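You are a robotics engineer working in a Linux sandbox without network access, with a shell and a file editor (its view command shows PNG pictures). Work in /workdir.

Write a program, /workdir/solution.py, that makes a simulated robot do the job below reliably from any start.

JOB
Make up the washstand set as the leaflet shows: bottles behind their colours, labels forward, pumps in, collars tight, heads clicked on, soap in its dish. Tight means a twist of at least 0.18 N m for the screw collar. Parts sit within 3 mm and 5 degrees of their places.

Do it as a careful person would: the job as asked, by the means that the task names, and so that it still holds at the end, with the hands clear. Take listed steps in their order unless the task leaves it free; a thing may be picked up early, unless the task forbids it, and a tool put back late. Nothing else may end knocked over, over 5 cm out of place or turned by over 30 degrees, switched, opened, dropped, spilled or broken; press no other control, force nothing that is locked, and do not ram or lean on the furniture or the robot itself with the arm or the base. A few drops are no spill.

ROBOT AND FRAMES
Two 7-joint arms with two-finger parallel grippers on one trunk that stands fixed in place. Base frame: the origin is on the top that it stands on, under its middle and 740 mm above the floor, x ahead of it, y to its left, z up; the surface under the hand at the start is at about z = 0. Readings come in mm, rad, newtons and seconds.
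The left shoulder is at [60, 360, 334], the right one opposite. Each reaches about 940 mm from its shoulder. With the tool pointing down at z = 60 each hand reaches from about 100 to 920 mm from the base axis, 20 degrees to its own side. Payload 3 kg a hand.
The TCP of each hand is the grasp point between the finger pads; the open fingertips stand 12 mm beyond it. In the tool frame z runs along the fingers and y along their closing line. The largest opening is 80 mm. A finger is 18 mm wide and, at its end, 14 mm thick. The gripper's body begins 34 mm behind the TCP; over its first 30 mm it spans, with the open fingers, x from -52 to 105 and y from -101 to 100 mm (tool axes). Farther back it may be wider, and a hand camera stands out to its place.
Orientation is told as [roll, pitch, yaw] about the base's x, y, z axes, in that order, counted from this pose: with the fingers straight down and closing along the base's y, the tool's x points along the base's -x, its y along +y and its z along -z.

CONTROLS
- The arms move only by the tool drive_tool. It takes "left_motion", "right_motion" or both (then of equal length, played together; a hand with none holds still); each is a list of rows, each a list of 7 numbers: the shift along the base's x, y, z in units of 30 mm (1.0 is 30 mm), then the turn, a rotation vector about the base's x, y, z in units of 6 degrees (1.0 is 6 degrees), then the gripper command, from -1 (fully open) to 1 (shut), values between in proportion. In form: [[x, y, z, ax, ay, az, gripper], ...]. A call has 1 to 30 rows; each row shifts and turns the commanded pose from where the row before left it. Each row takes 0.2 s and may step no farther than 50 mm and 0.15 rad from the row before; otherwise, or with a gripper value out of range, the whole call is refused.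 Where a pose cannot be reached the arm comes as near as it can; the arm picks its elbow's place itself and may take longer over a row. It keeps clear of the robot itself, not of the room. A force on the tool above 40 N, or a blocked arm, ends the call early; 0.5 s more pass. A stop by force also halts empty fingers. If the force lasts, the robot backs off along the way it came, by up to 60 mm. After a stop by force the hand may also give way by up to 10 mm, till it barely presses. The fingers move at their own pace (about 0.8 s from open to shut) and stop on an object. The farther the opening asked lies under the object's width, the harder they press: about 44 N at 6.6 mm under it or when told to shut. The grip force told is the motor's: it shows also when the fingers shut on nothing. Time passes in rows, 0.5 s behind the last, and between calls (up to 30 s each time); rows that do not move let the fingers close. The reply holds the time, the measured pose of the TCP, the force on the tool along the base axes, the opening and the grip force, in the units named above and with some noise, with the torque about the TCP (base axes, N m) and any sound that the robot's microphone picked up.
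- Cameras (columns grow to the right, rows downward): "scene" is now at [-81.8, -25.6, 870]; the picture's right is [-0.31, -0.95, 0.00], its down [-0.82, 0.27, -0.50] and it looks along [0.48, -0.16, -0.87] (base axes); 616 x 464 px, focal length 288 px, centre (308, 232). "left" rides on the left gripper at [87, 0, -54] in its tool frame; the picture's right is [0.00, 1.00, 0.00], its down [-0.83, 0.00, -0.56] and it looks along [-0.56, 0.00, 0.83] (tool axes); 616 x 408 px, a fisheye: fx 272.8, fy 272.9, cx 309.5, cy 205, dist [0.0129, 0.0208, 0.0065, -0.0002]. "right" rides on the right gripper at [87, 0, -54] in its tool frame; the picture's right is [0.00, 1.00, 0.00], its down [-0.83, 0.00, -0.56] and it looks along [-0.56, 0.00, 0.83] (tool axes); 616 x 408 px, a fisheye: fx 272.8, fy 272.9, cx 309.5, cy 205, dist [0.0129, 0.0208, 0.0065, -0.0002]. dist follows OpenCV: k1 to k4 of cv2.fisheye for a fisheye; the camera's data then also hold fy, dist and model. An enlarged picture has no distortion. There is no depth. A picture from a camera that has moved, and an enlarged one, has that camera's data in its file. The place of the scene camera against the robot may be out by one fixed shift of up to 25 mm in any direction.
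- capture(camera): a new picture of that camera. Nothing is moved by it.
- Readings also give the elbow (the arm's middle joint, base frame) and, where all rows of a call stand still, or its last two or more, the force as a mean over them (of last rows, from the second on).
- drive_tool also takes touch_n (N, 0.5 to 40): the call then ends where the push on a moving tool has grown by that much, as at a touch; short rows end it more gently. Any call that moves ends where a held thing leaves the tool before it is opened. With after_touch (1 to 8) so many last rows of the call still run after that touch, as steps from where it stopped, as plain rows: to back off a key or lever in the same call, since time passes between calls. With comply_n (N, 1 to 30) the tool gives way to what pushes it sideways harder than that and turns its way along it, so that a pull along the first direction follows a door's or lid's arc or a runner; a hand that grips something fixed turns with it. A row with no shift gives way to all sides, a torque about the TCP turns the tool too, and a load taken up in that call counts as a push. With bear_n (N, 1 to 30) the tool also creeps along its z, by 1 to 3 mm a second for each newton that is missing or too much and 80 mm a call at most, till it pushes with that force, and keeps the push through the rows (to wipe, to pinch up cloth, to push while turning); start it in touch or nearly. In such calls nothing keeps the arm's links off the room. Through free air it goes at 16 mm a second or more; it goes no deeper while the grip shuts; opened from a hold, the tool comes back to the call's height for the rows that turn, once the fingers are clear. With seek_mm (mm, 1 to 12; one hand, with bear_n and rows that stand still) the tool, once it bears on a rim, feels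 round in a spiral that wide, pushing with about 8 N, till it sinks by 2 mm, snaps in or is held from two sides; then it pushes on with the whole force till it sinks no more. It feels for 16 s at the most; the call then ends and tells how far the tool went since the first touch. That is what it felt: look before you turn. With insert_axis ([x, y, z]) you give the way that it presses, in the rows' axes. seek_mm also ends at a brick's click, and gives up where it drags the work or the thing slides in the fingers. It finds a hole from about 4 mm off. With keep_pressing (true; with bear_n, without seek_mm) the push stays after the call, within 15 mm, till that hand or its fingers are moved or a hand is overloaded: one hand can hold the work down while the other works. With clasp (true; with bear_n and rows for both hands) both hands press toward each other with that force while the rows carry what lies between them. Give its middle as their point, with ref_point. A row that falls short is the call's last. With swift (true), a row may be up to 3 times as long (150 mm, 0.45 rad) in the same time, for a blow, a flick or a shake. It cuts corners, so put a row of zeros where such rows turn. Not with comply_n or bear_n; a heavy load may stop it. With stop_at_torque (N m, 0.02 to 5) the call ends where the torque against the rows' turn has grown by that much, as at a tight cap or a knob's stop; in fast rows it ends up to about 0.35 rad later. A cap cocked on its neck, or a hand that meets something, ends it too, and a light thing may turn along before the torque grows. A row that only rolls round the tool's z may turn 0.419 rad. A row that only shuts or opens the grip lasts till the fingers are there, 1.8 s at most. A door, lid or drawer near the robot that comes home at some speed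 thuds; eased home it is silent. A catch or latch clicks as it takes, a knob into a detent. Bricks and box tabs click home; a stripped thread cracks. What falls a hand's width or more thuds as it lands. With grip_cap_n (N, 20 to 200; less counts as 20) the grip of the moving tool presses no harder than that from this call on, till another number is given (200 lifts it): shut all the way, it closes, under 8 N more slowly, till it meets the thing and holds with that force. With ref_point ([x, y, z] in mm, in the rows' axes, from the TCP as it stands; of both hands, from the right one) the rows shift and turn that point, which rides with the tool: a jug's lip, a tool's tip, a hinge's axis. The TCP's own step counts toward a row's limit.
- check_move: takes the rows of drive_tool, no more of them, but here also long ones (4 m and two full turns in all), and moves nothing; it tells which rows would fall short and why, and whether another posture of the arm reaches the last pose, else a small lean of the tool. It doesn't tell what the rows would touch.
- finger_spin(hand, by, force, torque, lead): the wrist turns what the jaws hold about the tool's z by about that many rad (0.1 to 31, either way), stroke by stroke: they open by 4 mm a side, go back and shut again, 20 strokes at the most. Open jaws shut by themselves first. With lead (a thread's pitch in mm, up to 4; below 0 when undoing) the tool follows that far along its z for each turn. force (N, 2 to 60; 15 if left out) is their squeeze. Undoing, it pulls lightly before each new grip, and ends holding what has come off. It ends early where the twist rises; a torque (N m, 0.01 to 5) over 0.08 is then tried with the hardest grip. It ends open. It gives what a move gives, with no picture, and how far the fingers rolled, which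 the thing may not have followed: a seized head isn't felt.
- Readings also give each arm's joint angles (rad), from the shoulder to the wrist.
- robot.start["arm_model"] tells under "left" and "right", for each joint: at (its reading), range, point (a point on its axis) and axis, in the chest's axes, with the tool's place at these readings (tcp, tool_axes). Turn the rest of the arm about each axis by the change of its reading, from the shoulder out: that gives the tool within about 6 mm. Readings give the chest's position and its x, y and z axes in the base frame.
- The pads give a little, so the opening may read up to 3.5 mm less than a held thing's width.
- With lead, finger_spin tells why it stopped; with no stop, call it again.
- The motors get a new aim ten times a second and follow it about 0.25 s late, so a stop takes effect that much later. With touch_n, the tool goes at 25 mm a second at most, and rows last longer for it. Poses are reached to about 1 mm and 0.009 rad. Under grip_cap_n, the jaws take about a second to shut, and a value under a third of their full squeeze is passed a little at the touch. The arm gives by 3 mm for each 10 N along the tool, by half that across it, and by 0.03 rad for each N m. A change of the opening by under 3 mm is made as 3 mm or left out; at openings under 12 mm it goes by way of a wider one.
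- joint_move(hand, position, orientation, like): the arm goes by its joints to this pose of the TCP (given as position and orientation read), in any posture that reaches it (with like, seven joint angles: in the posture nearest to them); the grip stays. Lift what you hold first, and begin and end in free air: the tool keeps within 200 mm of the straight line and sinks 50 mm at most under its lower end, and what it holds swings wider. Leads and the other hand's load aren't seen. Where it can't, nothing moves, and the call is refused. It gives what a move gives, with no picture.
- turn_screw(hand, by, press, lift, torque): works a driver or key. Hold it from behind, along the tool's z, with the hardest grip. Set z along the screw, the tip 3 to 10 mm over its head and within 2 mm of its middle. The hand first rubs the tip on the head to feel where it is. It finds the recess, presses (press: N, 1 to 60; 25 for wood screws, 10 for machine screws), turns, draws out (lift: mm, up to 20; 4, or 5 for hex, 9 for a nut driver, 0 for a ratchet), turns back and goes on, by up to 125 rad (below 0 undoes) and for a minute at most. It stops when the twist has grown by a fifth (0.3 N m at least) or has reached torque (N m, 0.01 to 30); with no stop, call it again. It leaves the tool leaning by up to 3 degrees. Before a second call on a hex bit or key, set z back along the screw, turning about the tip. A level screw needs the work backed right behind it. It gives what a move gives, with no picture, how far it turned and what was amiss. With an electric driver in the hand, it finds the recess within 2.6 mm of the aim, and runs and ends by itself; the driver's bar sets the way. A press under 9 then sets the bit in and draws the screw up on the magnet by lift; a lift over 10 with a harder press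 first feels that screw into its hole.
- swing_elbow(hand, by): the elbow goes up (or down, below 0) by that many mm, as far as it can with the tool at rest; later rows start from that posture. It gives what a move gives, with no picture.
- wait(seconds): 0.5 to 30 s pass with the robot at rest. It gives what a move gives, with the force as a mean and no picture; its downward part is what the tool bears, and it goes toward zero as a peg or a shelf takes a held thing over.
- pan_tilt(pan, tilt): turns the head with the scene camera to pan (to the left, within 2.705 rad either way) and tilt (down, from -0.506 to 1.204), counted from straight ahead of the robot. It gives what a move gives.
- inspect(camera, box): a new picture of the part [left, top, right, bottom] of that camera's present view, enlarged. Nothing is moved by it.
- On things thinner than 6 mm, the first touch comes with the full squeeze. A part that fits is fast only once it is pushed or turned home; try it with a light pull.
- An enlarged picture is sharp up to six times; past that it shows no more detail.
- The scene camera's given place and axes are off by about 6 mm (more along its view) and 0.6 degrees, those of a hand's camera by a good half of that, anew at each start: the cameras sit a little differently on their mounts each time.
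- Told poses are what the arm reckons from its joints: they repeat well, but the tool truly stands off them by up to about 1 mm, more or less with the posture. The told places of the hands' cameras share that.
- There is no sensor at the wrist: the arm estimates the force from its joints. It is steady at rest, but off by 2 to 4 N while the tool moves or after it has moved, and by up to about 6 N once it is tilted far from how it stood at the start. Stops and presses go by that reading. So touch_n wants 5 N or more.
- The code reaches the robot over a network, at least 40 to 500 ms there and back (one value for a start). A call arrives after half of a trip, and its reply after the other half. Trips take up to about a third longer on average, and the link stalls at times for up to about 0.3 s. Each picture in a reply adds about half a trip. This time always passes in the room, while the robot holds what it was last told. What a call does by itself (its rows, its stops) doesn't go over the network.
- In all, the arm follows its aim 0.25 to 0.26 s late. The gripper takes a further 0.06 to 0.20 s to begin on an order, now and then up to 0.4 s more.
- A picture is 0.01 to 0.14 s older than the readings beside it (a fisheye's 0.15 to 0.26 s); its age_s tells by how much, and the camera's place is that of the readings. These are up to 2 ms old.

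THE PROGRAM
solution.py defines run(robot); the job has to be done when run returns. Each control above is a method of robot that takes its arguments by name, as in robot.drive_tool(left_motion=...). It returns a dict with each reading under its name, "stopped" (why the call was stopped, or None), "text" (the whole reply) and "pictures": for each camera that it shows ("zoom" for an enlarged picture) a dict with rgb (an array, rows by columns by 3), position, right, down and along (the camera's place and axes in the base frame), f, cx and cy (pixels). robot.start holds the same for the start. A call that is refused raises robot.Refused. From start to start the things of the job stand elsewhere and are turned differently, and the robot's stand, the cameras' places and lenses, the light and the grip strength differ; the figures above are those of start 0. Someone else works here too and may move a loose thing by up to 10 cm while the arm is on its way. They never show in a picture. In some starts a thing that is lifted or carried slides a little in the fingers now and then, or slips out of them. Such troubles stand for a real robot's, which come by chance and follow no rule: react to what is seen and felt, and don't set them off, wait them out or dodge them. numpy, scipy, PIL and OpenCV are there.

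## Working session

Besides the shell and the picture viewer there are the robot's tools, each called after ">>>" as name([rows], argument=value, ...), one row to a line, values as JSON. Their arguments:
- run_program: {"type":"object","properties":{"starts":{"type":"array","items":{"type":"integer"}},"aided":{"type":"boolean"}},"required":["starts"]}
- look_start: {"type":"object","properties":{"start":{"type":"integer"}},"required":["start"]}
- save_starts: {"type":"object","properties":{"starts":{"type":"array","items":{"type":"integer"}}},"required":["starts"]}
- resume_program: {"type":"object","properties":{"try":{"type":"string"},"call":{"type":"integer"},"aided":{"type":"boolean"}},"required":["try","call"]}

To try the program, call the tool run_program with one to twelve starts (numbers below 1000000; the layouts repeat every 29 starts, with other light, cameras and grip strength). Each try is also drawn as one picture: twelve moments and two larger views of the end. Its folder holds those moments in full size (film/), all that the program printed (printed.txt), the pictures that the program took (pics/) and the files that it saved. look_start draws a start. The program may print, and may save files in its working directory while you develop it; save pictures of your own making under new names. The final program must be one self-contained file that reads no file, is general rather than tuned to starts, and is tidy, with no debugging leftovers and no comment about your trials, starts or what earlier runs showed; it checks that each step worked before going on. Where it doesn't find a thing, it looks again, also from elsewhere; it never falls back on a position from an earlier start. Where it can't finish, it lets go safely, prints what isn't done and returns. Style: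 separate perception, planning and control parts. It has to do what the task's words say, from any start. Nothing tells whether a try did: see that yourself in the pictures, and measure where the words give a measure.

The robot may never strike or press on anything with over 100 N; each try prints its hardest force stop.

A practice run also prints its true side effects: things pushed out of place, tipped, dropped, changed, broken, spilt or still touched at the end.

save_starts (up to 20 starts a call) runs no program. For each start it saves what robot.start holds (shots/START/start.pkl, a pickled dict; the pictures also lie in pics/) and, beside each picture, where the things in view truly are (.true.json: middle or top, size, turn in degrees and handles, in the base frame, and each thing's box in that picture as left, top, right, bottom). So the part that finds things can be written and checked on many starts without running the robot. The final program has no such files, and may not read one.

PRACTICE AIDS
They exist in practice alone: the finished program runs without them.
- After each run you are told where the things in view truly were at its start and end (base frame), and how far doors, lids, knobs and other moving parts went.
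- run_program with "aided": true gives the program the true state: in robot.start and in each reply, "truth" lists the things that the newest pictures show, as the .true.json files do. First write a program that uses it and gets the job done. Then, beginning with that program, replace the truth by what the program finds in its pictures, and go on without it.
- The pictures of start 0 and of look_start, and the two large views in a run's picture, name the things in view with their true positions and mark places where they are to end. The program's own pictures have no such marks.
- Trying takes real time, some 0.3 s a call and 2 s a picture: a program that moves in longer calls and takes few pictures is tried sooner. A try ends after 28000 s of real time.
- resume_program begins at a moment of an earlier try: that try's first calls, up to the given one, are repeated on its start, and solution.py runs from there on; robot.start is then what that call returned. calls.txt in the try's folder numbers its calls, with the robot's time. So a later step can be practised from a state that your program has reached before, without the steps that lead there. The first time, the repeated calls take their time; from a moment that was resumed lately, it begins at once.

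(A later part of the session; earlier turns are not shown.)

```bash
cd /workdir && sed -n 331,600p src/p6_job.py
```

```text
    def free_hand(self):
        """After a mishap, gets the hand empty and clear of the work."""
        arm = self.arm
        if self.held and arm.width > 3:
            with suppress(Trouble):
                arm.glide(raised(arm.aim, np.clip(270 - arm.aim[2, 3], 0, self.held.kind.lift)), step=8)
            for _ in range(2):
                with suppress(Trouble):
                    if self.held and arm.width > 3:
                        self.put_aside()
        part = self.held
        with suppress(Trouble):
            if part and arm.width > 3:
                arm.feel(raised(arm.aim, -arm.aim[2, 3]), step=5)
        with suppress(Trouble):
            if arm.opening == 0 or arm.aim[2, 3] < 200:
                self.let_go()
        self.forget(part)


class Washstand(Worker):
    """Makes up the set, step by step."""

    def __init__(self, robot):
        super().__init__(robot)
        self.stacks = {pocket: [] for pocket in (0, 1, 2, 'dish')}      # the seated parts, from the lowest up

    def seat_for(self, kind, pocket):
        caddy, stack = self.caddy, self.stacks[pocket]
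        if kind is SOAPS:
            rim = rectangle(*DISH[:2], 35, 24, LEDGE_TOP)[:, 0]
            return Seat(caddy, DISH, caddy, 40, 3, rim, [], [])
        if kind is BOTTLES:
            middle = np.array((POCKET_X[pocket], POCKET_Y, POCKET_FLOOR))
            return Seat(caddy, middle, caddy, HOVER, 4, rectangle(*middle[:2], 40, 40, BLOCK_TOP)[:, 0], [], [])
        if kind is INSERTS:
            shoulders = rectangle(0, 0, 24, 24, 88)[:, 0]
            return Seat(stack[0], NECK_TOP * UP, caddy, 120, 3.5, shoulders, stack[:1], [self.stand])
        stem = np.vstack([ring(4, z, 4) for z in (16, 25, 34)])
        if kind is COLLARS:
            return Seat(stack[1], (COLLAR_LOOSE - NECK_TOP) * UP, caddy, 52, 10, stem, stack[:2], [])
        return Seat(stack[1], (HEAD_HOME - NECK_TOP) * UP, caddy, 28, 10, stem, stack[:3], [])

    def fetch(self, kind, colour, seat):
        """Takes up the part that goes most easily to the seat. One that can't go there is first put in the open."""
        scene = self.scene
        for _ in range(TRIES):
            parts = scene.loose(kind, colour)
            if not parts:
                raise Trouble(f'the {" ".join(filter(None, (colour, kind.name)))} was not found')
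            if not parts[0].front_known:
                self.find_label(parts[0], [])
            plans = [plan for part in parts if part.front_known for plan in plan_transfers(scene, part, seat)]
            if plans:
                plan = min(plans, key=lambda plan: plan.cost)
                dbg('==', plan.part.name, 'cost', round(plan.cost, 1), 'lean', round(np.degrees(np.arccos(-plan.pick[2, 2]))), 't', self.arm.reading['t'])
                return self.take(plan)
            self.take(plan_rescue(scene, parts[0], seat.hosts + seat.sources))
            self.put_aside()
        raise Trouble(f'the {kind.name} cannot be brought to its place')

    def install(self, kind, pocket):
        """Fetches a part of this kind, sets it in its place and checks that it is there."""
        arm, seat = self.arm, self.seat_for(kind, pocket)
        self.fetch(kind, self.colours[pocket] if kind is BOTTLES else None, seat)
        part = self.held
        for _ in range(TRIES):
            self.aim_load(seat)
            height = self.lower(seat.rise)
            dbg('touch at', round(height, 1))
            if height < seat.catch:
                break
            arm.glide(raised(arm.aim, seat.rise - height), step=10)
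        else:
            self.scene.barred.append(arm.aim)
            raise Trouble(f'the {part.name} does not go into its place')
        if kind is HEADS:
            arm.feel(raised(arm.aim, -height - 6), step=1.5, force=12)
        self.let_go()
        part.pose = raised(seat.goal(), 4 * (kind is HEADS))
        picture = self.view_of(part)
        if kind is SOAPS:
            seat.refit(picture, self.scene)
        aside, above, tilt, spin = self.measure(picture, part, seat.goal())
        if aside > (2.2 if kind is SOAPS else 4) or above > seat.catch or max(tilt, abs(spin)) > (3.5 if kind in (SOAPS, BOTTLES) else 15) * DEG:
            raise Trouble(f'the {part.name} does not sit well in its place')
        part.seated = True
        self.stacks[pocket].append(part)

    def view_of(self, part):
        """An enlarged picture of a part in the set, from where the hand is."""
        corners = part.corners
        corners[:, 2] = np.maximum(corners[:, 2], part.pose[2, 3])
        return self.arm.zoom(corners, 15)

    def measure(self, picture, part, goal):
        """Fits a part in its place. Tells how far it is beside and above its goal, its tilt and its turn."""
        slack = (3, 3, 3, 0.05, 0.05, 0.2 if part.kind.look_alike else 1e-4)
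        fit = fit_pose([picture], part.shape, part.colour, part.pose, slack, self.scene.screens(part), COARSE[2:] + FINE)
        shift, spin = (fit.pose - goal)[:3, 3], wrap(yaw_of(fit.pose) - yaw_of(goal)) * bool(part.kind.look_alike)
        dbg('check', part.name, 'score', round(fit.score, 2), 'sharp', round(fit.sharp, 2), 'seen', round(fit.seen, 2), 'shift', shift, 'tilt', round(tilt_of(fit.pose) / DEG, 1), 'spin', round(spin / DEG, 1), vs_truth(part, fit.pose))
        if fit.score < LIKELY or fit.sharp < 0.55:
            if not part.seated:
                self.forget(part)
            raise Trouble(f'the {part.name} is not seen in its place')
        part.pose = fit.pose
        return np.linalg.norm(shift[:2]), shift[2], tilt_of(fit.pose), spin

    def check_labels(self):
        """Looks at the bottles' fronts, where the arm can. A bottle that shows no label there counts as loose."""
        bottles = [self.stacks[pocket][0] for pocket in range(3)]
        try:
            picture = self.look_at_sides(bottles, [0])
        except Trouble:
            return
        for pocket, bottle in enumerate(bottles):
            sign = label_signs([picture], bottle, self.scene.screens(bottle))[0]
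            dbg('front', bottle.name, sign)
            if sign < 0.25:
                bottle.seated = bottle.front_known = False
                self.stacks[pocket].clear()
                raise Trouble(f'the label of the {bottle.name} is not in front')

    def tighten(self, pocket):
        """Screws a collar down till it is tight and seen to be low; one that binds early is first eased back."""
        arm, stack = self.arm, self.stacks[pocket]
        collar, lowest = stack[2], POCKET_FLOOR + COLLAR_TIGHT
        grasp, angle = plan_strokes(self.scene, stack, collar)
        dbg('strokes of', round(angle / DEG), 'lean', round(np.degrees(np.arctan2(grasp[2, 0], -grasp[2, 2]))))
        for attempt in range(TRIES):
            tight = flat_pose(*stack[1].pose[:2, 3], lowest)
            height = np.clip(collar.pose[2, 3] - lowest, 0, COLLAR_LOOSE - COLLAR_TIGHT)
            self.travel(raised(tight @ grasp, height + HOVER), 46)
            if arm.feel(raised(tight @ grasp, height), step=5, force=8):
                raise Trouble('the hand met something at the collar')
            twisted = screw_down(arm, tight, grasp, angle, height, ease=attempt > 0)
            arm.glide(raised(arm.aim, HOVER), step=10)
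            collar.pose = raised(tight, 2)
            _, above, tilt, _ = self.measure(self.view_of(collar), collar, tight)
            if twisted and above < 2.6 and tilt < 6 * DEG:
                collar.fast = True
                return
        raise Trouble('the collar does not get tight')

    def click(self, pocket):
        """Pushes a head home with the shut fingertips, and turns its spout to the front if need be."""
        arm, stack = self.arm, self.stacks[pocket]
        head = stack[3]
        goal = flat_pose(*head.pose[:2, 3], POCKET_FLOOR + HEAD_HOME, yaw_of(self.caddy.pose))
        tool = plan_push(self.scene, stack, place(goal, HEAD.bounds[1, 2] * UP))
        self.travel(raised(tool, 30))
        arm.grip(0, grip_cap_n=20)
        arm.feel(raised(tool, 11), step=5)
        snapped = push_home(arm, tool)
        arm.glide(raised(tool, 30), step=6)
        arm.grip(60)
        head.pose = goal
        _, above, _, spin = self.measure(self.view_of(head), head, goal)
        if not snapped and above > 2:
            self.scene.barred.append(tool)
            raise Trouble('the head does not click on')
        if abs(spin) > 3 * DEG:
            self.turn_head(pocket, goal)
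        head.fast = True

    def turn_head(self, pocket, goal):
        """Grips a head on its pump and turns it to its goal."""
        arm, stack = self.arm, self.stacks[pocket]
        head, grasps = stack[3], grasps_of(HEADS, True)
        obstacles = Obstacles(self.scene, hosts=stack)
        costs = grasps.costs + sum(grasp_costs(obstacles, grasps, pose, PICK_PLAY, (0, HOVER)) for pose in (head.pose, goal))
        if np.isinf(costs.min()):
            raise Trouble('there is no room to turn the head')
        grasp, width = grasps.poses[costs.argmin()], grasps.widths[costs.argmin()]
        start = flat_pose(*head.pose[:3, 3], yaw_of(head.pose))
        self.travel(raised(start @ grasp, HOVER), width + PICK_PLAY)
        if arm.feel(start @ grasp, step=5, force=8):
            raise Trouble('the hand met something at the head')
        arm.grip(0, grip_cap_n=HEADS.squeeze)
        angles = np.linspace(0, wrap(yaw_of(goal) - yaw_of(start)), 8)[1:]
        arm.trace([spun(start @ grasp, start[:3, 3], angle) for angle in angles])
        self.let_go()
        head.pose = goal
        if abs(self.measure(self.view_of(head), head, goal)[3]) > 3 * DEG:
            raise Trouble('the spout does not point to the front')

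    def review(self):
        """Looks once more at the heads and the soap. What is amiss is marked as not done."""
        for pocket, stack in self.stacks.items():
            part, seat = stack[-1], self.seat_for(stack[-1].kind, pocket)
            picture = self.look_at(part.corners, 25, distance=170, lowest=230)
            try:
                aside, above, _, spin = self.measure(picture, part, seat.goal())
                if aside > 5 or above > 4 or abs(spin) > 4 * DEG:
                    raise Trouble(f'the {part.name} has left its place')
            except Trouble:
                part.fast = False
                if pocket == 'dish':
                    self.forget(stack.pop())
                raise

    def work(self):
        """Does, in the leaflet's order, all steps that are not done yet."""
        pockets = sorted(range(3), key=lambda k: radius_of(place(self.caddy.pose, (POCKET_X[k], POCKET_Y, 0))))
        if not any(self.stacks.values()):
            for part in hemmed_in(self.scene, self.caddy):
                self.take(plan_rescue(self.scene, part, []))
                self.put_aside()
        for level, (kind, fasten) in enumerate(((BOTTLES, None), (INSERTS, None), (COLLARS, self.tighten),
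                                                (HEADS, self.click))):
            if kind is INSERTS and not any(stack[1:] for stack in self.stacks.values()):
                self.check_labels()
            for pocket in pockets:
                if len(self.stacks[pocket]) == level:
                    self.install(kind, pocket)
                if fasten and not self.stacks[pocket][level].fast:
                    fasten(pocket)
        if not self.stacks['dish']:
            self.install(SOAPS, 'dish')
        self.review()

    def undone(self):
        """The steps that are still open, in words."""
        steps = []
        for pocket in range(3):
            stack, name = self.stacks[pocket], self.colours[pocket] if self.colours else f'no. {pocket + 1}'
            for level, kind in enumerate((BOTTLES, INSERTS, COLLARS, HEADS)):
                if level >= len(stack) or (level > 1 and not stack[level].fast):
                    steps.append(f'{kind.name} ({name})')
        return steps + ['soap'] * (not self.stacks['dish'])

    def make_up(self):
        with suppress(Trouble):
            self.arm.glide(raised(self.arm.tool, max(0, 380 - self.arm.tool[2, 3])))
        for _ in range(MISHAPS):
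            try:
                self.survey()
                self.work()
                print('The washstand set is made up.')
                return
            except Trouble as trouble:
                print(f'Mishap: {trouble}.')
                dbg('TROUBLE', trouble)
                self.free_hand()
        print('Not done:', ', '.join(self.undone()) or 'the last look over the set')


def run(robot):
    Washstand(robot).make_up()
```

```bash
cd /workdir && cat src/p1b_models.py src/p3_find.py
```

```text
def rounded_square(half, radius, z):
    quarter = np.linspace(0, np.pi / 2, 7)
    arc = np.stack([half - radius * (1 - np.cos(quarter)), half - radius * (1 - np.sin(quarter)), np.full(7, z)], 1)
    return np.vstack([arc @ turn(2, k * np.pi / 2).T for k in range(4)])


def finger_boxes(opening, margin=0.0):
    half, grow = opening / 2, np.array([[-margin], [margin]])
    return [np.sort(extent * (1, side, 1), 0) + grow for side in (-1, 1) for extent in (
        box(9.5, (half, half + 15), (-6, 12)),
        box(10, (half + 4, half + 21), (-18, -6)),
        box(10.5, (half + 10, half + 27), (-34, -18)))]


# The hand without its fingers, in the tool frame: body, block, camera on its stalk, cable and knob.
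HAND_BOXES = [box(21, 102, (-60, -34)), box(24, 104, (-112, -60)), box((-52, 0), 19, (-82, -43)),
              box((0, 80), 6, (-98, -64)), box((76, 100), 14, (-82, -46)), box((76, 109), 14, (-72, -57)),
              box(8, (0, 104), (-126, -112)), box(26, (-91, 0), (-158, -112))]
WRIST_DRUMS = [box(33, 1, (-108, -85)), box(45, 1, (-300, -108))]      # round about the tool's axis


def hand_screens(opening):
    """What of the hand hides things from its own camera."""
    return finger_boxes(opening, 1.3) + [box((-30, 22), 105, (-110, -33))]


# The caddy's front is its -y side; so are a bottle's label and a head's spout.
BOTTLE_COLOURS = ('yellow', 'green', 'purple')
POCKET_X, POCKET_Y, POCKET_FLOOR = (-80.0, 0.0, 80.0), 35.4, 12.0
MARK_Y, BLOCK_TOP, LEDGE_TOP = -2.0, 36.0, 18.2
DISH = np.array([0.0, -45.0, 12.0])
STAND_HOLES, STAND_TOP = (-60.0, 0.0, 60.0), 124.0
BOARD_TOP = 8.0
NECK_TOP = 113.0             # this and the next heights count from the bottle's foot
STEM_TOP = NECK_TOP + 34.0
COLLAR_LOOSE, COLLAR_TIGHT = 107.5, 100.0
HEAD_HOME = 135.0
THREAD_PITCH = 2.9

CADDY = Shape(
    pieces=[], boxes=[box(122, (-6.3, 73), (0, BLOCK_TOP)), box(122, (-73, -6.3), (0, LEDGE_TOP))],
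    creases=np.vstack([rectangle(0, 33.35, 122, 39.65, BLOCK_TOP)[1:], rectangle(0, -49, 122, 24, LEDGE_TOP)[[0, 1, 3]],
                       rectangle(*DISH[:2], 34.65, 23.7, LEDGE_TOP),
                       *[rectangle(x, POCKET_Y, 28.2, 28.2, BLOCK_TOP) for x in POCKET_X]]))
BOTTLE = Shape(
    pieces=[np.vstack([rounded_square(*level) for level in (
        (22, 1, 0), (24.8, 2.5, 1.5), (26, 3.6, 5), (26, 3.6, 83.5), (24.9, 3.6, 88), (21, 3.6, 93))]),
        lathe((11.9, 93), (11.9, NECK_TOP))],
    boxes=[box(26, 26, (0, 91)), box(12, 12, (91, NECK_TOP))], creases=loop(ring(8.9, NECK_TOP)))
INSERT = Shape(
    pieces=[lathe((12.15, 0), (12.15, 2.6)), lathe((7, 2.6), (7, 14.5), (6, 15.5)), lathe((4, 15.5), (4, 32.6), (3.1, 33.9)),
            lathe((7.8, 0), (7.8, -34.5), (2.65, -48)), lathe((2.65, -48), (2.65, -105))],
    boxes=[box(12, 12, (0, 2.6)), box(7, 7, (-45, 15.5)), box(4, 4, (-105, 34))])
COLLAR = Shape(pieces=[lathe((15.85, 0), (15.95, 18.4))], boxes=[box(15, 15, (0, 18.4))],
               creases=np.vstack([loop(ring(7.8, 18.4)), loop(ring(13.3, 0))]))
HEAD = Shape(
    pieces=[lathe((7.9, 0), (7.9, 11.8)), lathe((12.35, 11.8), (12.85, 12.3), (12.85, 22), (12.35, 22.7), (6, 23.7)),
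            tube((0, 0, 17.8), (0, -31, 17.8), 3.3), tube((0, -30, 18.3), (0, -34.8, 13.6), 3)],
    boxes=[box(7.8, 7.8, (0, 12)), box(12, 12, (12, 24)), box(3.3, (-36, 0), (12, 21))])
SOAP = Shape(pieces=[rounded_box(31.05, 20.1, 0, 23.8, 5.2)], boxes=[box(31, 20, (0, 24))])
STAND = Shape([], [box(100, 40, (0, 10)), box(100, 18, (0, STAND_TOP))])
LEAFLET = Shape(
    pieces=[], boxes=[box(208, 95 * (1 - level / 8), (33 * level - 33, 33 * level - 1)) for level in range(1, 8)],
    creases=loop([(-210, -96.5, 0), (210, -96.5, 0), (210, 0, 265), (-210, 0, 265)]),
    skin=np.vstack([sheet((-210, -97, 0), (420, 0, 0), (0, 96, 265), (16, 7)),
                    sheet((-210, 97, 0), (420, 0, 0), (0, -96, 265), (40, 20))]))
WALL = Shape([], [box(380, (70, 72), (0, 700))])      # a bound for the wall behind the leaflet, in its frame
MAST = Shape([], [box(42, 42, (0, 80)), box((-110, 74), 29, (75, 104))]
             + [box((-24 - z / 8, 26 - z / 9), 16 + z / 60, (z, z + 100)) for z in range(100, 900, 100)])
ARM_FOOT = Shape([], [box((-155, 0), 97, (0, 40)), box((-140, 0), 75, (0, 140)), box(72, 72, (0, 400))])
ARM_FOOT.skin = np.vstack([box_skin(extent, 18) for extent in ARM_FOOT.boxes[:2]]
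                          + [ring(73 if z < 150 else 64, z, 28) for z in range(0, 400, 15)])
PARKED_HAND = Shape([], [box(125, 125, (-20, 300))])


@dataclass(eq=False)
class Kind:
    """How parts of one sort look, lie and may be gripped."""
    name: str
    shape: Shape
    grip_height: float       # of the pads' middle on the part
    tip_floor: float         # the fingertips stay above this height on the part
    grips: list              # the hand's heading on the part (degrees), width, y of the pads' middle, cost
    leans: tuple             # of the hand on the upright part, in degrees
    symmetry: int            # the part fits its place after a turn by this many degrees; 0: after any
    look_alike: int          # its outline is the same after a turn by this many degrees; 0: after any
    downs: list              # the directions of it that can point down when it rests, the usual one first
    squeeze: float           # N
    lift: float              # it is taken up straight by so many mm


ALL_ROUND = range(0, 360, 15)
LEANS = (-30, -20, -10, 0, 10, 20, 27, 34, 41, 48, 54)
HOVER = 55                   # the hand looks from so far above its grasp
BOTTLES = Kind('bottle', BOTTLE, 82, 72, [(heading, 52, 0, 0) for heading in (0, 90, 180, 270)], LEANS, 360, 90,
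               [-UP, (1, 0, 0)], 26, HOVER)
INSERTS = Kind('pump', INSERT, 13.5, 4.2, [(heading, 14, 0, 0) for heading in ALL_ROUND], LEANS[:-1], 0, 0,
               [(1, 0, -0.09)], 24, 120)
COLLARS = Kind('collar', COLLAR, 15, 3.5, [(heading, 32, 0, 0) for heading in ALL_ROUND], LEANS, 0, 0,
               [-UP, (1, 0, 0), UP], 22, HOVER)
HEADS = Kind('head', HEAD, 17, 3.5,
             [(side + off, 25.4, 0, (off / 25) ** 2) for side in (90, 270) for off in range(-36, 37, 12)]
             + [(side, 49, -11.7, 8) for side in (0, 180)], LEANS, 360, 360,
             [-UP, UP] + [(side * x, -0.28, z) for side in (-1, 1) for x, z in ((0.96, 0), (0.88, -0.37))], 28, HOVER)
SOAPS = Kind('soap', SOAP, 20, 11,
             [(side, 62, y, abs(y) / 4) for side in (90, 270) for y in (-8, -4, 0, 4, 8)]
             + [(side, 40, 0, 0) for side in (0, 180)], (-25, -15, -6, -3) + LEANS, 180, 180, [-UP, (0, 1, 0)], 20, HOVER)


@dataclass(eq=False)
class Thing:
    name: str
    shape: Shape
    pose: np.ndarray
    colour: str = None
    kind: Kind = None
    seated: bool = False     # it is in its place in the set
    fast: bool = False       # it is screwed tight or clicked on
    front_known: bool = True

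    @property
    def corners(self):
        return place(self.pose, box_corners(self.shape.bounds))

    @property
    def middle(self):
        return place(self.pose, self.shape.middle)

    @property
    def upright(self):
        return tilt_of(self.pose) < 20 * DEG

    @property
    def screen(self):
        return self.pose, self.shape.boxes


CELL = 4.0
TABLE = np.stack(np.meshgrid(np.arange(-120, 880, CELL), np.arange(-840, 300, CELL), indexing='ij'), -1)
ON_TABLE = (30, 30, 0.01, 1e-4, 1e-4, 0.3)       # the slack of a thing that stands on the table


def table_points(height):
    return np.dstack([TABLE, np.full(TABLE.shape[:2], height)]).reshape(-1, 3)


def patch(x, y):
    """Points all over a rectangle, given by its spans."""
    (left, near), (right, far) = box(x, y, 0)[:, :2]
    return sheet((left, near), np.array((right - left, 0)), np.array((0, far - near)), (2, 2))


def wood_tints(pictures):
    """The usual tints of the table, from the stretch before the arm where most of it is bare."""
    points = table_points(0)[::7]
    points = points[(abs(points[:, 0] - 330) < 230) & (abs(points[:, 1] + 280) < 330)]
    return np.median(np.vstack([read(tints(picture.rgb), picture.project(points[picture.shows(points)])[None])[0]
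                                for picture in pictures if picture.shows(points).any()]), 0)


def plan_views(pictures, colours, height, blockers=()):
    """Maps of the table: how like each colour a place at this height looks in the pictures that show it."""
    points = table_points(height)
    sums, weights = np.zeros((len(colours),) + TABLE.shape[:2]), 1e-9
    for picture in pictures:
        sights = points - picture.eye
        weight = picture.shows(points, blockers) * (sights[:, 2] / (sights ** 2).sum(1)) ** 2 * 1e5
        weight, pixels = weight.reshape(TABLE.shape[:2]), picture.project(points).reshape(TABLE.shape)
        sums += [weight * read(picture.map(colour), pixels) for colour in colours]
        weights += weight
    return (sums / weights).astype(np.float32)


def match_pattern(terms, angles):
    """The flat pose at which a pattern suits best, and how well. Its terms are (map, points, weight)."""
    half = int(max(np.linalg.norm(points, axis=1).max() for _, points, _ in terms) / CELL) + 1
    best = (-np.inf, None)
    for angle in angles:
        score = 0
        for chart, points, weight in terms:
            cells = np.round(points @ turn(2, angle)[:2, :2].T / CELL).astype(int) + half
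            kernel = np.zeros((2 * half + 1,) * 2, np.float32)
            np.add.at(kernel, tuple(cells.T), weight / len(points))
            score = score + cv2.filter2D(chart, -1, kernel, borderType=cv2.BORDER_CONSTANT)
        if score.max() > best[0]:
            best = (score.max(), flat_pose(*TABLE.reshape(-1, 2)[score.argmax()], 0, angle))
    return best


def find_leaflet(pictures, blockers):
    """The leaflet, by its pale foot edge with wood before it and on both sides."""
    pale, wood = plan_views(pictures, ('pale', 'wood'), 0, blockers)
    sides = np.vstack([patch((-250, -216), (-20, 12)), patch((216, 250), (-20, 12))])
    score, pose = match_pattern([(pale - wood, patch(208, (2, 22)), 1), (wood - pale, patch(208, (-22, -2)), 1),
                                 (wood - pale, sides, 0.6)], np.arange(-180, 30, 3) * DEG)
    pose = pose @ flat_pose(0, 96.5)
    return score / 2.6, fit_pose(pictures, LEAFLET, 'pale', pose, ON_TABLE, blockers, COARSE).pose


def find_caddy(pictures, blockers):
    """The caddy, as a pale slab on the wood with a row of coloured marks across its middle."""
    pale, *marks = plan_views(pictures, ('pale',) + BOTTLE_COLOURS, 30, blockers)
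    around = np.vstack([patch(140, (80, 92)), patch(140, (-92, -80)), patch((128, 140), 80), patch((-140, -128), 80)])
    row = np.vstack([patch((x - 20, x + 20), 4) for x in POCKET_X])
    score, pose = match_pattern([(pale, patch(120, 70), 1), (pale, around, -1), (sum(marks), row, 1)],
                                np.arange(0, 180, 4) * DEG)
    fits = [fit_pose(pictures, CADDY, 'pale', pose @ flat_pose(0, 0, 0, way), ON_TABLE, blockers, COARSE + FINE[:2])
            for way in (0, np.pi)]
    return score / 2, max(fits, key=lambda fit: fit.sharp).pose


def find_stand(pictures, blockers):
    """The pumps' stand, by the row of pale pump tops on its wooden beam."""
    pale, wood = plan_views(pictures, ('pale', 'wood'), STAND_TOP + 4, blockers)
    tops = np.vstack([patch((x - 8, x + 8), 8) for x in STAND_HOLES])
    between = np.vstack([patch((x - 8, x + 8), 14) for x in (-86, -30, 30, 86)])
    score, pose = match_pattern([(pale, tops, 1), (wood - pale, between, 0.5)], np.arange(0, 180, 4) * DEG)
    return score / 1.5, pose


def find_spots(pictures, colour, height, radius, things):
    """Places where something of this colour and size may lie outside the known things, the likeliest first."""
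    def blurred(chart, reach):
        return cv2.GaussianBlur(chart, (0, 0), reach / CELL)
    own, wood = plan_views(pictures, (colour, 'wood'), height, [thing.screen for thing in things])
    peaks = (blurred(own, 0.55 * radius) - blurred(own, 2 * radius)) * ramp(blurred(wood, 3 * radius), 0.1, 0.6)
    highest = cv2.dilate(peaks, np.ones((2 * int(radius / CELL) + 1,) * 2))
    cells = np.flatnonzero((peaks == highest) & (peaks > 0.07))
    cells = cells[np.argsort(-peaks.flat[cells])]
    return list(zip(peaks.flat[cells], table_points(height)[cells]))


def find_bare_table(pictures, things):
    """Places amid the things where nothing but the table's wood is seen for some way around."""
    wood = plan_views(pictures, ('wood',), 0, [thing.screen for thing in things])[0]
    amid = np.zeros(wood.shape, np.uint8)
    cells = np.array([(thing.pose[:2, 3] - TABLE[0, 0]) / CELL for thing in things], np.int32)
    cv2.fillConvexPoly(amid, cv2.convexHull(cells[:, ::-1].copy()), 1)
    bare = cv2.erode(cv2.blur(wood, (5, 5)), np.ones((17, 17))) * amid
    return TABLE[::4, ::4][bare[::4, ::4] > 0.5]


def is_there(pictures, part):
    """Whether wide pictures show a part's colour at its place, or don't show that place at all."""
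    bulk = place(part.pose, part.shape.bulk)[None]
    readings = [max(picture.likeness(shade, bulk)[0] for shade in SHADES.get(part.colour, [part.colour]))
                for picture in pictures if picture.shows(bulk)[0]]
    return not readings or np.mean(readings) > 0.4


def mark_colours(pictures, caddy):
    """The colour of the mark before each pocket."""
    def likeness(colour, x):
        mark = place(caddy.pose, sheet((x - 18, MARK_Y - 2, BLOCK_TOP), np.array((36, 0, 0)), np.array((0, 4, 0)), (4, 4)))
        return sum(picture.likeness(colour, mark).mean() for picture in pictures if picture.shows(mark).all())
    return max(itertools.permutations(BOTTLE_COLOURS), key=lambda order: sum(map(likeness, order, POCKET_X)))


def side_patch(bottle, side, heights=(42, 60)):
    """Points on a side of a bottle, counted from its front on round, and the way that this side faces."""
    pose = bottle.pose @ flat_pose(0, 0, 0, side * np.pi / 2)
    points = sheet((-15, -26, heights[0]), np.array((30, 0, 0)), np.ptp(heights) * UP, (4, 4))
    return place(pose, points), -pose[:3, 1]


def label_signs(pictures, bottle, blockers):
    """For each side of a bottle, how much it looks labelled (nan: not seen)."""
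    signs = np.full(4, np.nan)
    for side in range(4):
        (label, normal), (plain, _), readings = side_patch(bottle, side), side_patch(bottle, side, (80, 84)), []
        for picture in pictures:
            facing, shown = unit(picture.eye - label.mean(0)) @ normal, picture.shows(label, blockers)
            body = picture.likeness(bottle.colour, plain).mean()
            if facing > 0.2 and shown.mean() > 0.5 and body > 0.6:
                readings.append((body - picture.likeness(bottle.colour, label[shown]).mean(), facing))
        if readings:
            values, weights = zip(*readings)
            signs[side] = np.average(values, weights=weights)
    return signs


def label_side(signs):
    """The side that bears the label, or None while that is open."""
    labelled, plain = np.flatnonzero(signs > 0.55), np.flatnonzero(signs < 0.25)
    if len(labelled) == 1:
        return labelled[0]
    return 6 - plain.sum() if len(plain) == 3 else None


def resting_slack(kind, pose, height=1.0):
    """How far a part that rests on something may be from where it is thought to be."""
    if abs(pose[2, 2]) < 0.9999:
        return 20, 20, max(height, 3), 0.1, 0.1, 0.4
    return 20, 20, height, 0.003, 0.003, 0.3 if kind.look_alike else 1e-4


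def identify(picture, kinds, colour, spot, blockers):
    """The kind and the fit that best explain what is seen at a spot. The usual ways to rest are tried first."""
    def fitted(kind, pose, reaches):
        slack = resting_slack(kind, pose, 0.3 if kind is BOTTLES else 3)
        return kind, fit_pose([picture], kind.shape, colour, pose, slack, blockers, reaches)

    def guesses(kind, down):
        rest, sight = kind.shape.resting(down), spot - picture.eye
        for angle in np.arange(0, (kind.look_alike or 1) if abs(down[2]) == 1 else 360, 30) * DEG:
            pose = flat_pose(0, 0, 4 * (kind is HEADS), angle) @ rest
            bulk = place(pose, kind.shape.bulk)
            yield shifted(pose, spot + sight * (bulk[2] - spot[2]) / sight[2] - bulk)

    best = (None, Fit(None))
    for choice in (np.s_[:1], np.s_[1:]):
        tries = [fitted(kind, pose, COARSE[:4]) for kind in kinds for down in kind.downs[choice]
                 for pose in guesses(kind, down)]
        tries.sort(key=lambda pair: -pair[1].contrast)
        best = max([best] + [fitted(kind, fit.pose, COARSE[3:] + FINE) for kind, fit in tries[:6]],
                   key=lambda pair: pair[1].score)
        if best[1].score > 0.75 and best[1].sharp > 0.85:
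            break
    return best


def fit_held(picture, part, grasp, blockers):
    """Fits a part in the fingers, which may have slid or swivelled between the pads since the grasp."""
    tool, pads = picture.hand[0], PAD_DEPTH * UP
    across = tool[:3, 1]
    level = unit(np.cross(across, UP))
    axes = np.stack([level, across, np.cross(level, across)], 1)
    slack = (0.8, 0.6, 2, 1.5 * DEG, 3 * DEG, (8 if part.kind is HEADS else 1.5) * DEG)
    best = (-np.inf, None)
    for slide, swivel in itertools.product((0, 4, 8, 13, 20), (0, -4, 4, -9, 9, -15, 15, -24, 24)):
        pose = raised(tool @ make_pose(pads, turn(1, swivel * DEG)) @ make_pose(-pads) @ inverse(grasp), -slide)
        fit = fit_pose([picture], part.shape, part.colour, pose, slack, blockers, COARSE[3:] + FINE, axes,
                       place(inverse(pose) @ tool, pads))
        merit = fit.sharp + 0.3 * fit.score - 0.005 * (slide + abs(swivel))
        best = max(best, (merit, fit), key=lambda pair: pair[0])
        if best[0] > 1.12:
            break
    return best[1]


class Scene:
    """What is known to be on the table."""

    def __init__(self):
        self.things = [Thing('mast', MAST, np.eye(4))]
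        self.things += [Thing('arm foot', ARM_FOOT, flat_pose(*foot[:2])) for foot in (SHOULDER, LEFT_SHOULDER)]
        self.bare = None         # places on the table where a part can be put down
        self.barred = []         # tool poses that have let the arm down

    def add(self, *arguments):
        self.things.append(Thing(*arguments))
        return self.things[-1]

    def others(self, *left_out):
        return [thing for thing in self.things if thing not in left_out]

    def screens(self, *left_out):
        return [thing.screen for thing in self.others(*left_out)]

    def fixed(self):
        return [thing for thing in self.things if thing.seated or not thing.kind]

    def count(self, kind, colour=None):
        return sum(thing.kind is kind and colour in (None, thing.colour) for thing in self.things)

    def part_at(self, point):
        """The part that stands or lies at a point of the table, if there is one."""
        for part in self.things:
            if part.kind and np.linalg.norm((place(part.pose, part.shape.skin) - point)[:, :2], axis=1).min() < 9:
                return part
        return None

    def loose(self, kind, colour=None):
        return [thing for thing in self.things
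                if thing.kind is kind and not thing.seated and colour in (None, thing.colour)]
```

```bash
cd /workdir && cat dev/stub.py dev/par.sh dev/truth.py dev/rec.py dev/ed.py dev/base.py dev/scan.py dev/draw.py
```

```text
"""the job's planning on true layouts, with no pictures and no physics"""
exec(open('dev/base.py').read())
import traceback
V=os.environ.get('V'); notes=[]
def dbg(*a):
    if V: print(*a)
    if a[0] in('aside','TROUBLE'): notes.append(' '.join(map(str,a)))
    if a[0]=='==' and a[3]>14: notes.append(f'{a[1]} c{a[3]:.0f} l{a[5]}')
dbg_scene=dbg_stroke=dbg_push=lambda *a:None
vs_truth=lambda *a:''
class View:
    def __init__(s,arm): s.eye=place(arm.tool,CAMERA_IN_TOOL[:3,3])
class FakeArm(Arm):
    def __init__(s): s.q=postures(survey_poses(0)[3][None])[0][0]; s.T=s.aim=arm_frames(s.q[None])[0][0]; s.opening=s.w=80; s.reading={'t':0,'text':'snap','right_grip_force':0}; s.next_width=32
    tool=property(lambda s:s.T); joints=property(lambda s:s.q); width=property(lambda s:s.w)
    def trace(s,poses,step=35,**o):
        q,st=postures(poses[-1][None])
        if np.isinf(st[0]): notes.append(f'unreach {traceback.extract_stack()[-3].name} {poses[-1][:3,3].round()}')
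        else: s.q=q[0]
        s.T=s.aim=poses[-1]; return True
    def grip(s,o,**k): s.opening=o; s.w=o or s.next_width
    def swing(s,q): s.q=q; s.T=s.aim=arm_frames(q[None])[0][0]
    def zoom(s,*a): return View(s)
def fit_pose(pics,shape,col,pose,*a,**k): return Fit(pose,1,1,1)
def fit_held(p,part,*a): return Fit(part.pose,1,1,1)
def screw_down(*a,**k): return True
def label_signs(pics,b,bl):
    out=np.full(4,np.nan)
    for side in range(4):
        pts,n=side_patch(b,side)
        for p in pics:
            if unit(p.eye-pts.mean(0))@n>0.22 and blocked(p.eye,pts,bl).mean()<0.45: out[side]=float(abs(wrap(yaw_of(b.pose)+side*np.pi/2-b.turned))<0.3) if not b.seated else float(side==0)
    return out
_search=search_route
def search_route(*a):
    t0=time.time(); r=_search(*a); notes.append(f'rrt{"" if r else " FAIL"} {time.time()-t0:.0f}s'); return r
_out=way_out
def way_out(*a):
    t0=time.time(); r=_out(*a); notes.append(f'out{len(r)}/{time.time()-t0:.0f}s'); return r
class Stub(Washstand):
    def __init__(s,k):
        s.arm=FakeArm(); s.scene=Scene(); s.scene.things=true_things(layout(k%29)); s.held=s.grasp=None; s.sweeps=0; s.stacks={p:[] for p in(0,1,2,'dish')}
        s.scene.add('left hand',PARKED_HAND,make_pose((330,135,700)))
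        T={t.name:t for t in s.scene.things}; s.caddy,s.stand=T['caddy'],T['stand']; rng=np.random.default_rng(k); s.colours=[str(c) for c in rng.permutation(BOTTLE_COLOURS)]
        th=s.scene.things; hull=cv2.convexHull(np.array([t.pose[:2,3] for t in th if t.colour or t.name=='leaflet'],np.float32)); P=TABLE[::4,::4].reshape(-1,2); d=cKDTree(Obstacles(s.scene).all[:,:2]).query(P)[0]
        s.scene.bare=np.array([p for p in P[d>40] if cv2.pointPolygonTest(hull,tuple(map(float,p)),False)>0]); s.first=True; s.rng=rng
    def survey(s):
        if not s.first: return
        s.first=False
        for b in s.scene.loose(BOTTLES):
            b.turned=yaw_of(b.pose); b.pose=b.pose@flat_pose(0,0,0,s.rng.integers(4)*np.pi/2); pics=[s.look_at(b.corners,35)]; s.find_label(b,pics)
            if not b.front_known or len(pics)>3: notes.append(f'label {b.name} {b.front_known} {len(pics)}')
    def take(s,plan):
        s.arm.next_width=plan.width; p0=plan.part.pose; super().take(plan)
    def put_aside(s):
        part=s.held; y=yaw_of(part.pose); super().put_aside()
        if part.kind is BOTTLES: part.turned+=yaw_of(part.pose)-s.y0
    def fetch(s,kind,colour,seat):
        s.y0=yaw_of(s.scene.loose(kind,colour)[0].pose); return super().fetch(kind,colour,seat)
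    def lower(s,rise): s.arm.trace([raised(s.arm.aim,-rise)]); return 0
    def look_at_sides(s,bottles,sides):
        try: return super().look_at_sides(bottles,sides)
        except Trouble:
            if len(bottles)==3: notes.append('no front view')
            raise
    def measure(s,p,part,goal): part.pose=goal; return 0,0,0,0
MISHAPS=4
_print=print
for k in map(int,sys.argv[1:]):
    t0=time.time(); notes.clear(); print=lambda *a,**k:(_print(*a) if V else notes.append('UNDONE') if 'Not done' in a[0] else None)
    w=Stub(k); w.make_up(); print=_print; print(k,f'{time.time()-t0:.0f}s',len(w.scene.bare),'; '.join(notes),flush=True)
#!/bin/bash
# par.sh script [args split in two halves]
export OMP_NUM_THREADS=1 OPENBLAS_NUM_THREADS=1; f=$1; shift; a=("$@"); [ ${#a[@]} -eq 0 ] && a=($(seq 0 19)); n=$(( (${#a[@]}+1)/2 ))
python3 $f "${a[@]:0:n}" > tmp/o1 2>&1 & python3 $f "${a[@]:n}" > tmp/o2 2>&1; wait; cat tmp/o1 tmp/o2
def true_of(part,pose,truth):
    key={'pump':'insert','head':'pump head'}.get(part.name,part.name.replace(' bottle',' pump bottle'))
    ts=[t for t in truth or [] if key in t['name']]; m=place(pose,part.shape.middle)
    return min(ts,key=lambda t:np.linalg.norm(np.array(t['centre'])-m)) if ts else None
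def vs_truth(part,pose):
    t=true_of(part,pose,_REC.truth)
    if not t: return ''
    m=place(pose,{'pump':(0,0,-35.5),'head':(0,-11.5,12),'collar':(0,0,9.2)}.get(part.name,part.shape.middle))
    y='' if part.kind and not part.kind.look_alike else f" yaw {wrap(np.degrees(yaw_of(pose))-t['yaw'],180 if part.name in('soap','stand') else 360):.1f}"
    return f"|err {(m-t['centre']).round(1)}{y} tilt {tilt_of(pose)/DEG:.1f}/{t['tilt']}"
def dbg_scene(w):
    seen={}
    for n,k,r in _REC.log:
        if isinstance(r,dict):
            for t in r.get('truth') or []: seen[t['name'],tuple(t['centre'])]=t
    if not seen: return
    old,_REC.truth=_REC.truth,list(seen.values())
    dbg('scene:','; '.join(t.name+vs_truth(t,t.pose)[4:].split(' tilt')[0] for t in w.scene.things if t.name not in('mast','arm foot','wall','left hand')),w.colours); _REC.truth=old
def near_truth(key,xy):
    ts=[t for t in _REC.truth or [] if key in t['name']]
    return min(ts,key=lambda t:np.linalg.norm(np.array(t['centre'][:2])-xy)) if ts else {'yaw':np.nan,'centre':[np.nan]*3,'foot_top_z':[np.nan]*2,'tilt':0}
def dbg_stroke(arm,tight,total,turned,through,want):
    if total>6.2*np.pi or not through:
        t=near_truth('collar',tight[:2,3]); dbg('stroke',round(total/DEG),round(turned/DEG),'' if through else 'STOP','Tz',arm.reading['right_torque'][2],'dz',round(arm.tool[2,3]-want[2,3],1),'true yaw',t['yaw'],t['foot_top_z'][0])
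def dbg_push(arm,tool,what):
    h=near_truth('pump head',tool[:2,3]); snap='snap' in arm.reading['text']
    dbg('PUSH',what,'SNAP' if snap else '-','dz',round(arm.tool[2,3]-tool[2,3],1),'F',arm.reading['right_force'],'head z',h['foot_top_z'][0],'yaw',h['yaw'],'lean',round(np.degrees(np.arccos(-tool[2,2]))))


# ---- development recorder (not part of the final program) ----
import pickle as _pickle, time as _time, traceback as _tb
class _Recorder:
    def __init__(s, robot):
        s._r=robot; s.start=robot.start; s.Refused=robot.Refused; s.log=[('start',{},s._pack(robot.start))]; s.truth=robot.start.get('truth'); s.seen={}
    def _pack(s,r):
        r=dict(r)
        if r.get('pictures'): r['pictures']={k:{**v,'rgb':cv2.imencode('.png',v['rgb'],[cv2.IMWRITE_PNG_COMPRESSION,1])[1].tobytes()} for k,v in r['pictures'].items()}
        return r
    def __getattr__(s,name):
        def f(**k):
            try: r=getattr(s._r,name)(**k)
            except s.Refused as e:
                s.log.append((name,k,str(e))); globals().get("QUIET") or dbg('REFUSED',name,e); raise
            s.log.append((name,k,s._pack(r)))
            if r.get('truth'): s.truth=r['truth']
            odd=[l for l in r['text'].split('\n') if not l.startswith(('t:','left_','right_','chest','head pan','left joints','right joints','taken')) and 'times; it has an f' not in l and 'changed by as much as was asked' not in l and 'torque grew by' not in l and l.strip()]
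            if odd and name!="check_move" and not globals().get("QUIET"): dbg(name+':',' | '.join(odd)[:400])
            return r
        return f
_REC=None
def dbg(*a): print(f'[{len(_REC.log)-1}]' if _REC else '',*a,file=_OUT,flush=True)
_OUT=open('dbg.txt','w')
_run=run
def run(robot):
    global _REC
    np.set_printoptions(precision=2,suppress=True,linewidth=200)
    _REC=_Recorder(robot); t0=_time.process_time()
    try: _run(_REC)
    except Exception as e: _tb.print_exc(file=_OUT); _OUT.flush(); print('EXC',repr(e)[:150])
    finally:
        _pickle.dump(_REC.log,open('log.pkl','wb')); print('calls',len(_REC.log)-1,'pictures',sum(l[0] in('capture','inspect') for l in _REC.log),'cpu',round(_time.process_time()-t0))
def edit(p,*pairs):
    s=open(p).read()
    for a,b in pairs:
        if isinstance(a,tuple): i=s.index(a[0]); j=s.index(a[1],i) if a[1] else len(s); s=s[:i]+b+s[j:]
        else: assert s.count(a)==1,(p,a,s.count(a)); s=s.replace(a,b)
    open(p,'w').write(s)
import sys,pickle,json,glob,os,time; sys.path.insert(0,'.')
for f in sorted(glob.glob('src/p*.py'),key=lambda f:f.split('/')[1].split('_')[0]): exec(compile(open(f).read(),f,'exec'))
from mont import mont
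np.set_printoptions(precision=2,suppress=True,linewidth=200)
def layout(s):
    T={}
    for c in ('scene','left','right'):
        j=json.load(open(f'shots/{s}/pics/000_{c}.true.json')); j=j if isinstance(j,list) else j.get('things',j)
        for t in j: T[(t['name'],tuple(t['centre']))]=t
    return list(T.values())
def true_pose(t):
    n=t['name']; x,y,z=t['centre']; a=t['yaw']*DEG
    if 'pump head' in n: return flat_pose(x-11.5*np.sin(a),y+11.5*np.cos(a),z-12,a)
    if 'insert' in n: return flat_pose(x,y,z+35.5,a)
    return flat_pose(x,y,t['foot_top_z'][0],a)
def true_things(ts):
    out=[]
    for t in ts:
        n=t['name']; T=true_pose(t)
        if 'caddy' in n: out.append(Thing('caddy',CADDY,T,'pale'))
        elif 'bottle' in n: out.append(Thing(n.split()[0]+' bottle',BOTTLE,T,n.split()[0],BOTTLES))
        elif 'insert' in n: out.append(Thing('pump',INSERT,T,'pale',INSERTS))
        elif 'collar' in n: out.append(Thing('collar',COLLAR,T,'black',COLLARS))
        elif 'pump head' in n: out.append(Thing('head',HEAD,T,'black',HEADS))
        elif 'soap' in n: out.append(Thing('soap',SOAP,T,'pink',SOAPS))
        elif 'leaflet' in n: out+=[Thing('leaflet',LEAFLET,T),Thing('wall',WALL,T)]
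    ins=[t for t in out if t.kind is INSERTS]
    if len(ins)==3: out.append(Thing('stand',STAND,flat_pose(*np.mean([t.pose[:2,3] for t in ins],0),0,yaw_of(ins[0].pose))))
    return out+[Thing('mast',MAST,np.eye(4)),Thing('arm foot',ARM_FOOT,flat_pose(*SHOULDER[:2])),Thing('arm foot',ARM_FOOT,flat_pose(*LEFT_SHOULDER[:2]))]
def dbg(*a): print(*a)
def load(run):
    run=glob.glob(f'runs/{int(run):03d}_*')[0] if str(run).isdigit() else run
    L=pickle.load(open(run+'/log.pkl','rb'))
    for n,k,r in L:
        if isinstance(r,dict):
            for v in (r.get('pictures') or {}).values(): v['rgb']=cv2.imdecode(np.frombuffer(v['rgb'],np.uint8),1)
    return L
def pictures_of(L,cal):
    st={}; out=[]
    for i,(n,k,r) in enumerate(L):
        if not isinstance(r,dict): continue
        st.update(r)
        if n in('capture','inspect'):
            p=Picture(list(r['pictures'].values())[0],cal,(told_pose(st,'right'),hand_screens(st['right_grip_width']))); p.truth=r.get('truth'); p.call=i; p.st=dict(st); out.append(p)
    return out
def overlay(p,shape,pose,col=(0,0,255),im=None,blockers=()):
    im=p.rgb[...,::-1].copy() if im is None else im
    pts,_,_=outline(p,shape,pose,400); pts=pts[p.shows(pts,blockers)]
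    for u,v in p.project(pts): cv2.circle(im,(int(round(u)),int(round(v))),0,col,-1)
    return im
def cal_of(d):
    import re
    L=load(d); cal=Calibration(); P=pictures_of(L,cal); cal.wood=wood_tints(P[:8])
    txt=open(d+'/dbg.txt').read() if os.path.exists(d+'/dbg.txt') else open(d+'/printed.txt').read()
    m=re.search(r'calibrated \S+ \[(.*?)\] \[(.*?)\]',txt); cal.mount=make_pose(np.array(m[1].split(),float),from_rotation_vector(np.array(m[2].split(),float)*DEG))
    return L,P,txt
def calls_of(txt,word):
    import re
    return [int(x) for x in re.findall(r'\[(\d+)\] '+word,txt)]
def nearest_truth(p,key,point=None):
    point=p.hand[0][:3,3] if point is None else point
    return min([t for t in p.truth if key in t['name']],key=lambda t:np.linalg.norm(np.array(t['centre'])-point))
"""scan.py runs...: jumps of things away from the hand, slips in the hand, tilts of placed things"""
exec(open('dev/base.py').read())
for d in sys.argv[1:]:
    L=pickle.load(open(d+'/log.pkl','rb')); st={}; known=[]; out=[]; held=None
    for i,(n,k,r) in enumerate(L):
        if not isinstance(r,dict): continue
        st.update(r); T=told_pose(st,'right'); gripping=st['right_grip_force']>10 and st['right_grip_width']>3
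        ts=r.get('truth') or []
        for t in ts:
            c=np.array(t['centre']); loc=place(inverse(T),c)
            inhand=abs(loc[1])<25 and abs(loc[0])<45 and -30<loc[2]<70
            same=[x for x in known if x['name']==t['name']]
            m=min(same,key=lambda x:np.linalg.norm(x['c']-c)) if same else None
            if gripping and inhand and not('insert' in t['name'] and st['right_grip_width']>20) and not('bottle' in t['name'] and st['right_grip_width']<40) and not ('collar' in t['name'] and not 28<st['right_grip_width']<35) and not('caddy' in t['name'] or 'board' in t['name'] or 'stand' in t['name']):
                if held and held[0]==t['name'] and np.linalg.norm(held[1]-loc)>2.2: out.append(f"[{i}]{n[:5]} SLIP {t['name']} {(loc-held[1]).round(1)} tilt {t['tilt']}"); held=(t['name'],loc)
                if not held or held[0]!=t['name']: held=(t['name'],loc)
                if m is not None and (m.get('h') or np.linalg.norm(m['c']-c)<15): m.update(c=c,h=1,tilt=t['tilt'])
                else:
                    hs=[x for x in same if x.get('h')]
                    if hs: hs[0].update(c=c,tilt=t['tilt'])
                continue
            if m is not None and np.linalg.norm(m['c']-c)<5:
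                if abs(t['tilt']-m['tilt'])>4: out.append(f"[{i}] TILT {t['name']} {t['tilt']}"); m['tilt']=t['tilt']
                if not gripping: m['h']=0
                continue
            if len(same)<(3 if any(w in t['name'] for w in('insert','collar','head')) else 1): known.append(dict(name=t['name'],c=c,tilt=t['tilt'])); 
            else:
                hs=[x for x in same if x.get('h')]; m=hs[0] if hs else m
                out.append(f"[{i}]{n[:5]} MOVED {t['name']} {m['c']}->{c} tilt {t['tilt']} tool {T[:3,3].round()}"); m.update(c=c,tilt=t['tilt'],h=0)
            if t['tilt']>3 and i<25: out.append(f"[{i}] LYING {t['name']} {c} {t['tilt']}")
        if not gripping: held=None
    print(d.split('/')[1],len(L),*out[:14],sep='\n   ')
def draw(things,tools=(),size=500,opening=48):
    im=np.full((1000,1000,3),255,np.uint8); uv=lambda p:np.stack([(280-p[...,1])*0.95,(880-p[...,0])],-1).round().astype(np.int32)
    for t in things:
        if t.name in('wall','left hand'): continue
        for b in t.shape.boxes:
            if b[0,2]<330: cv2.polylines(im,[cv2.convexHull(uv(place(t.pose,box_corners(b))))],True,{'yellow':(0,200,220),'green':(0,160,0),'purple':(200,0,150),'pink':(160,120,255),'black':(0,0,0)}.get(t.colour,(140,140,140)),2)
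    for T in tools:
        for b in HAND_BOXES+finger_boxes(opening): cv2.polylines(im,[cv2.convexHull(uv(place(T,box_corners(b))))],True,(255,0,0),1)
    return cv2.resize(im,(size,size),interpolation=cv2.INTER_AREA)
```

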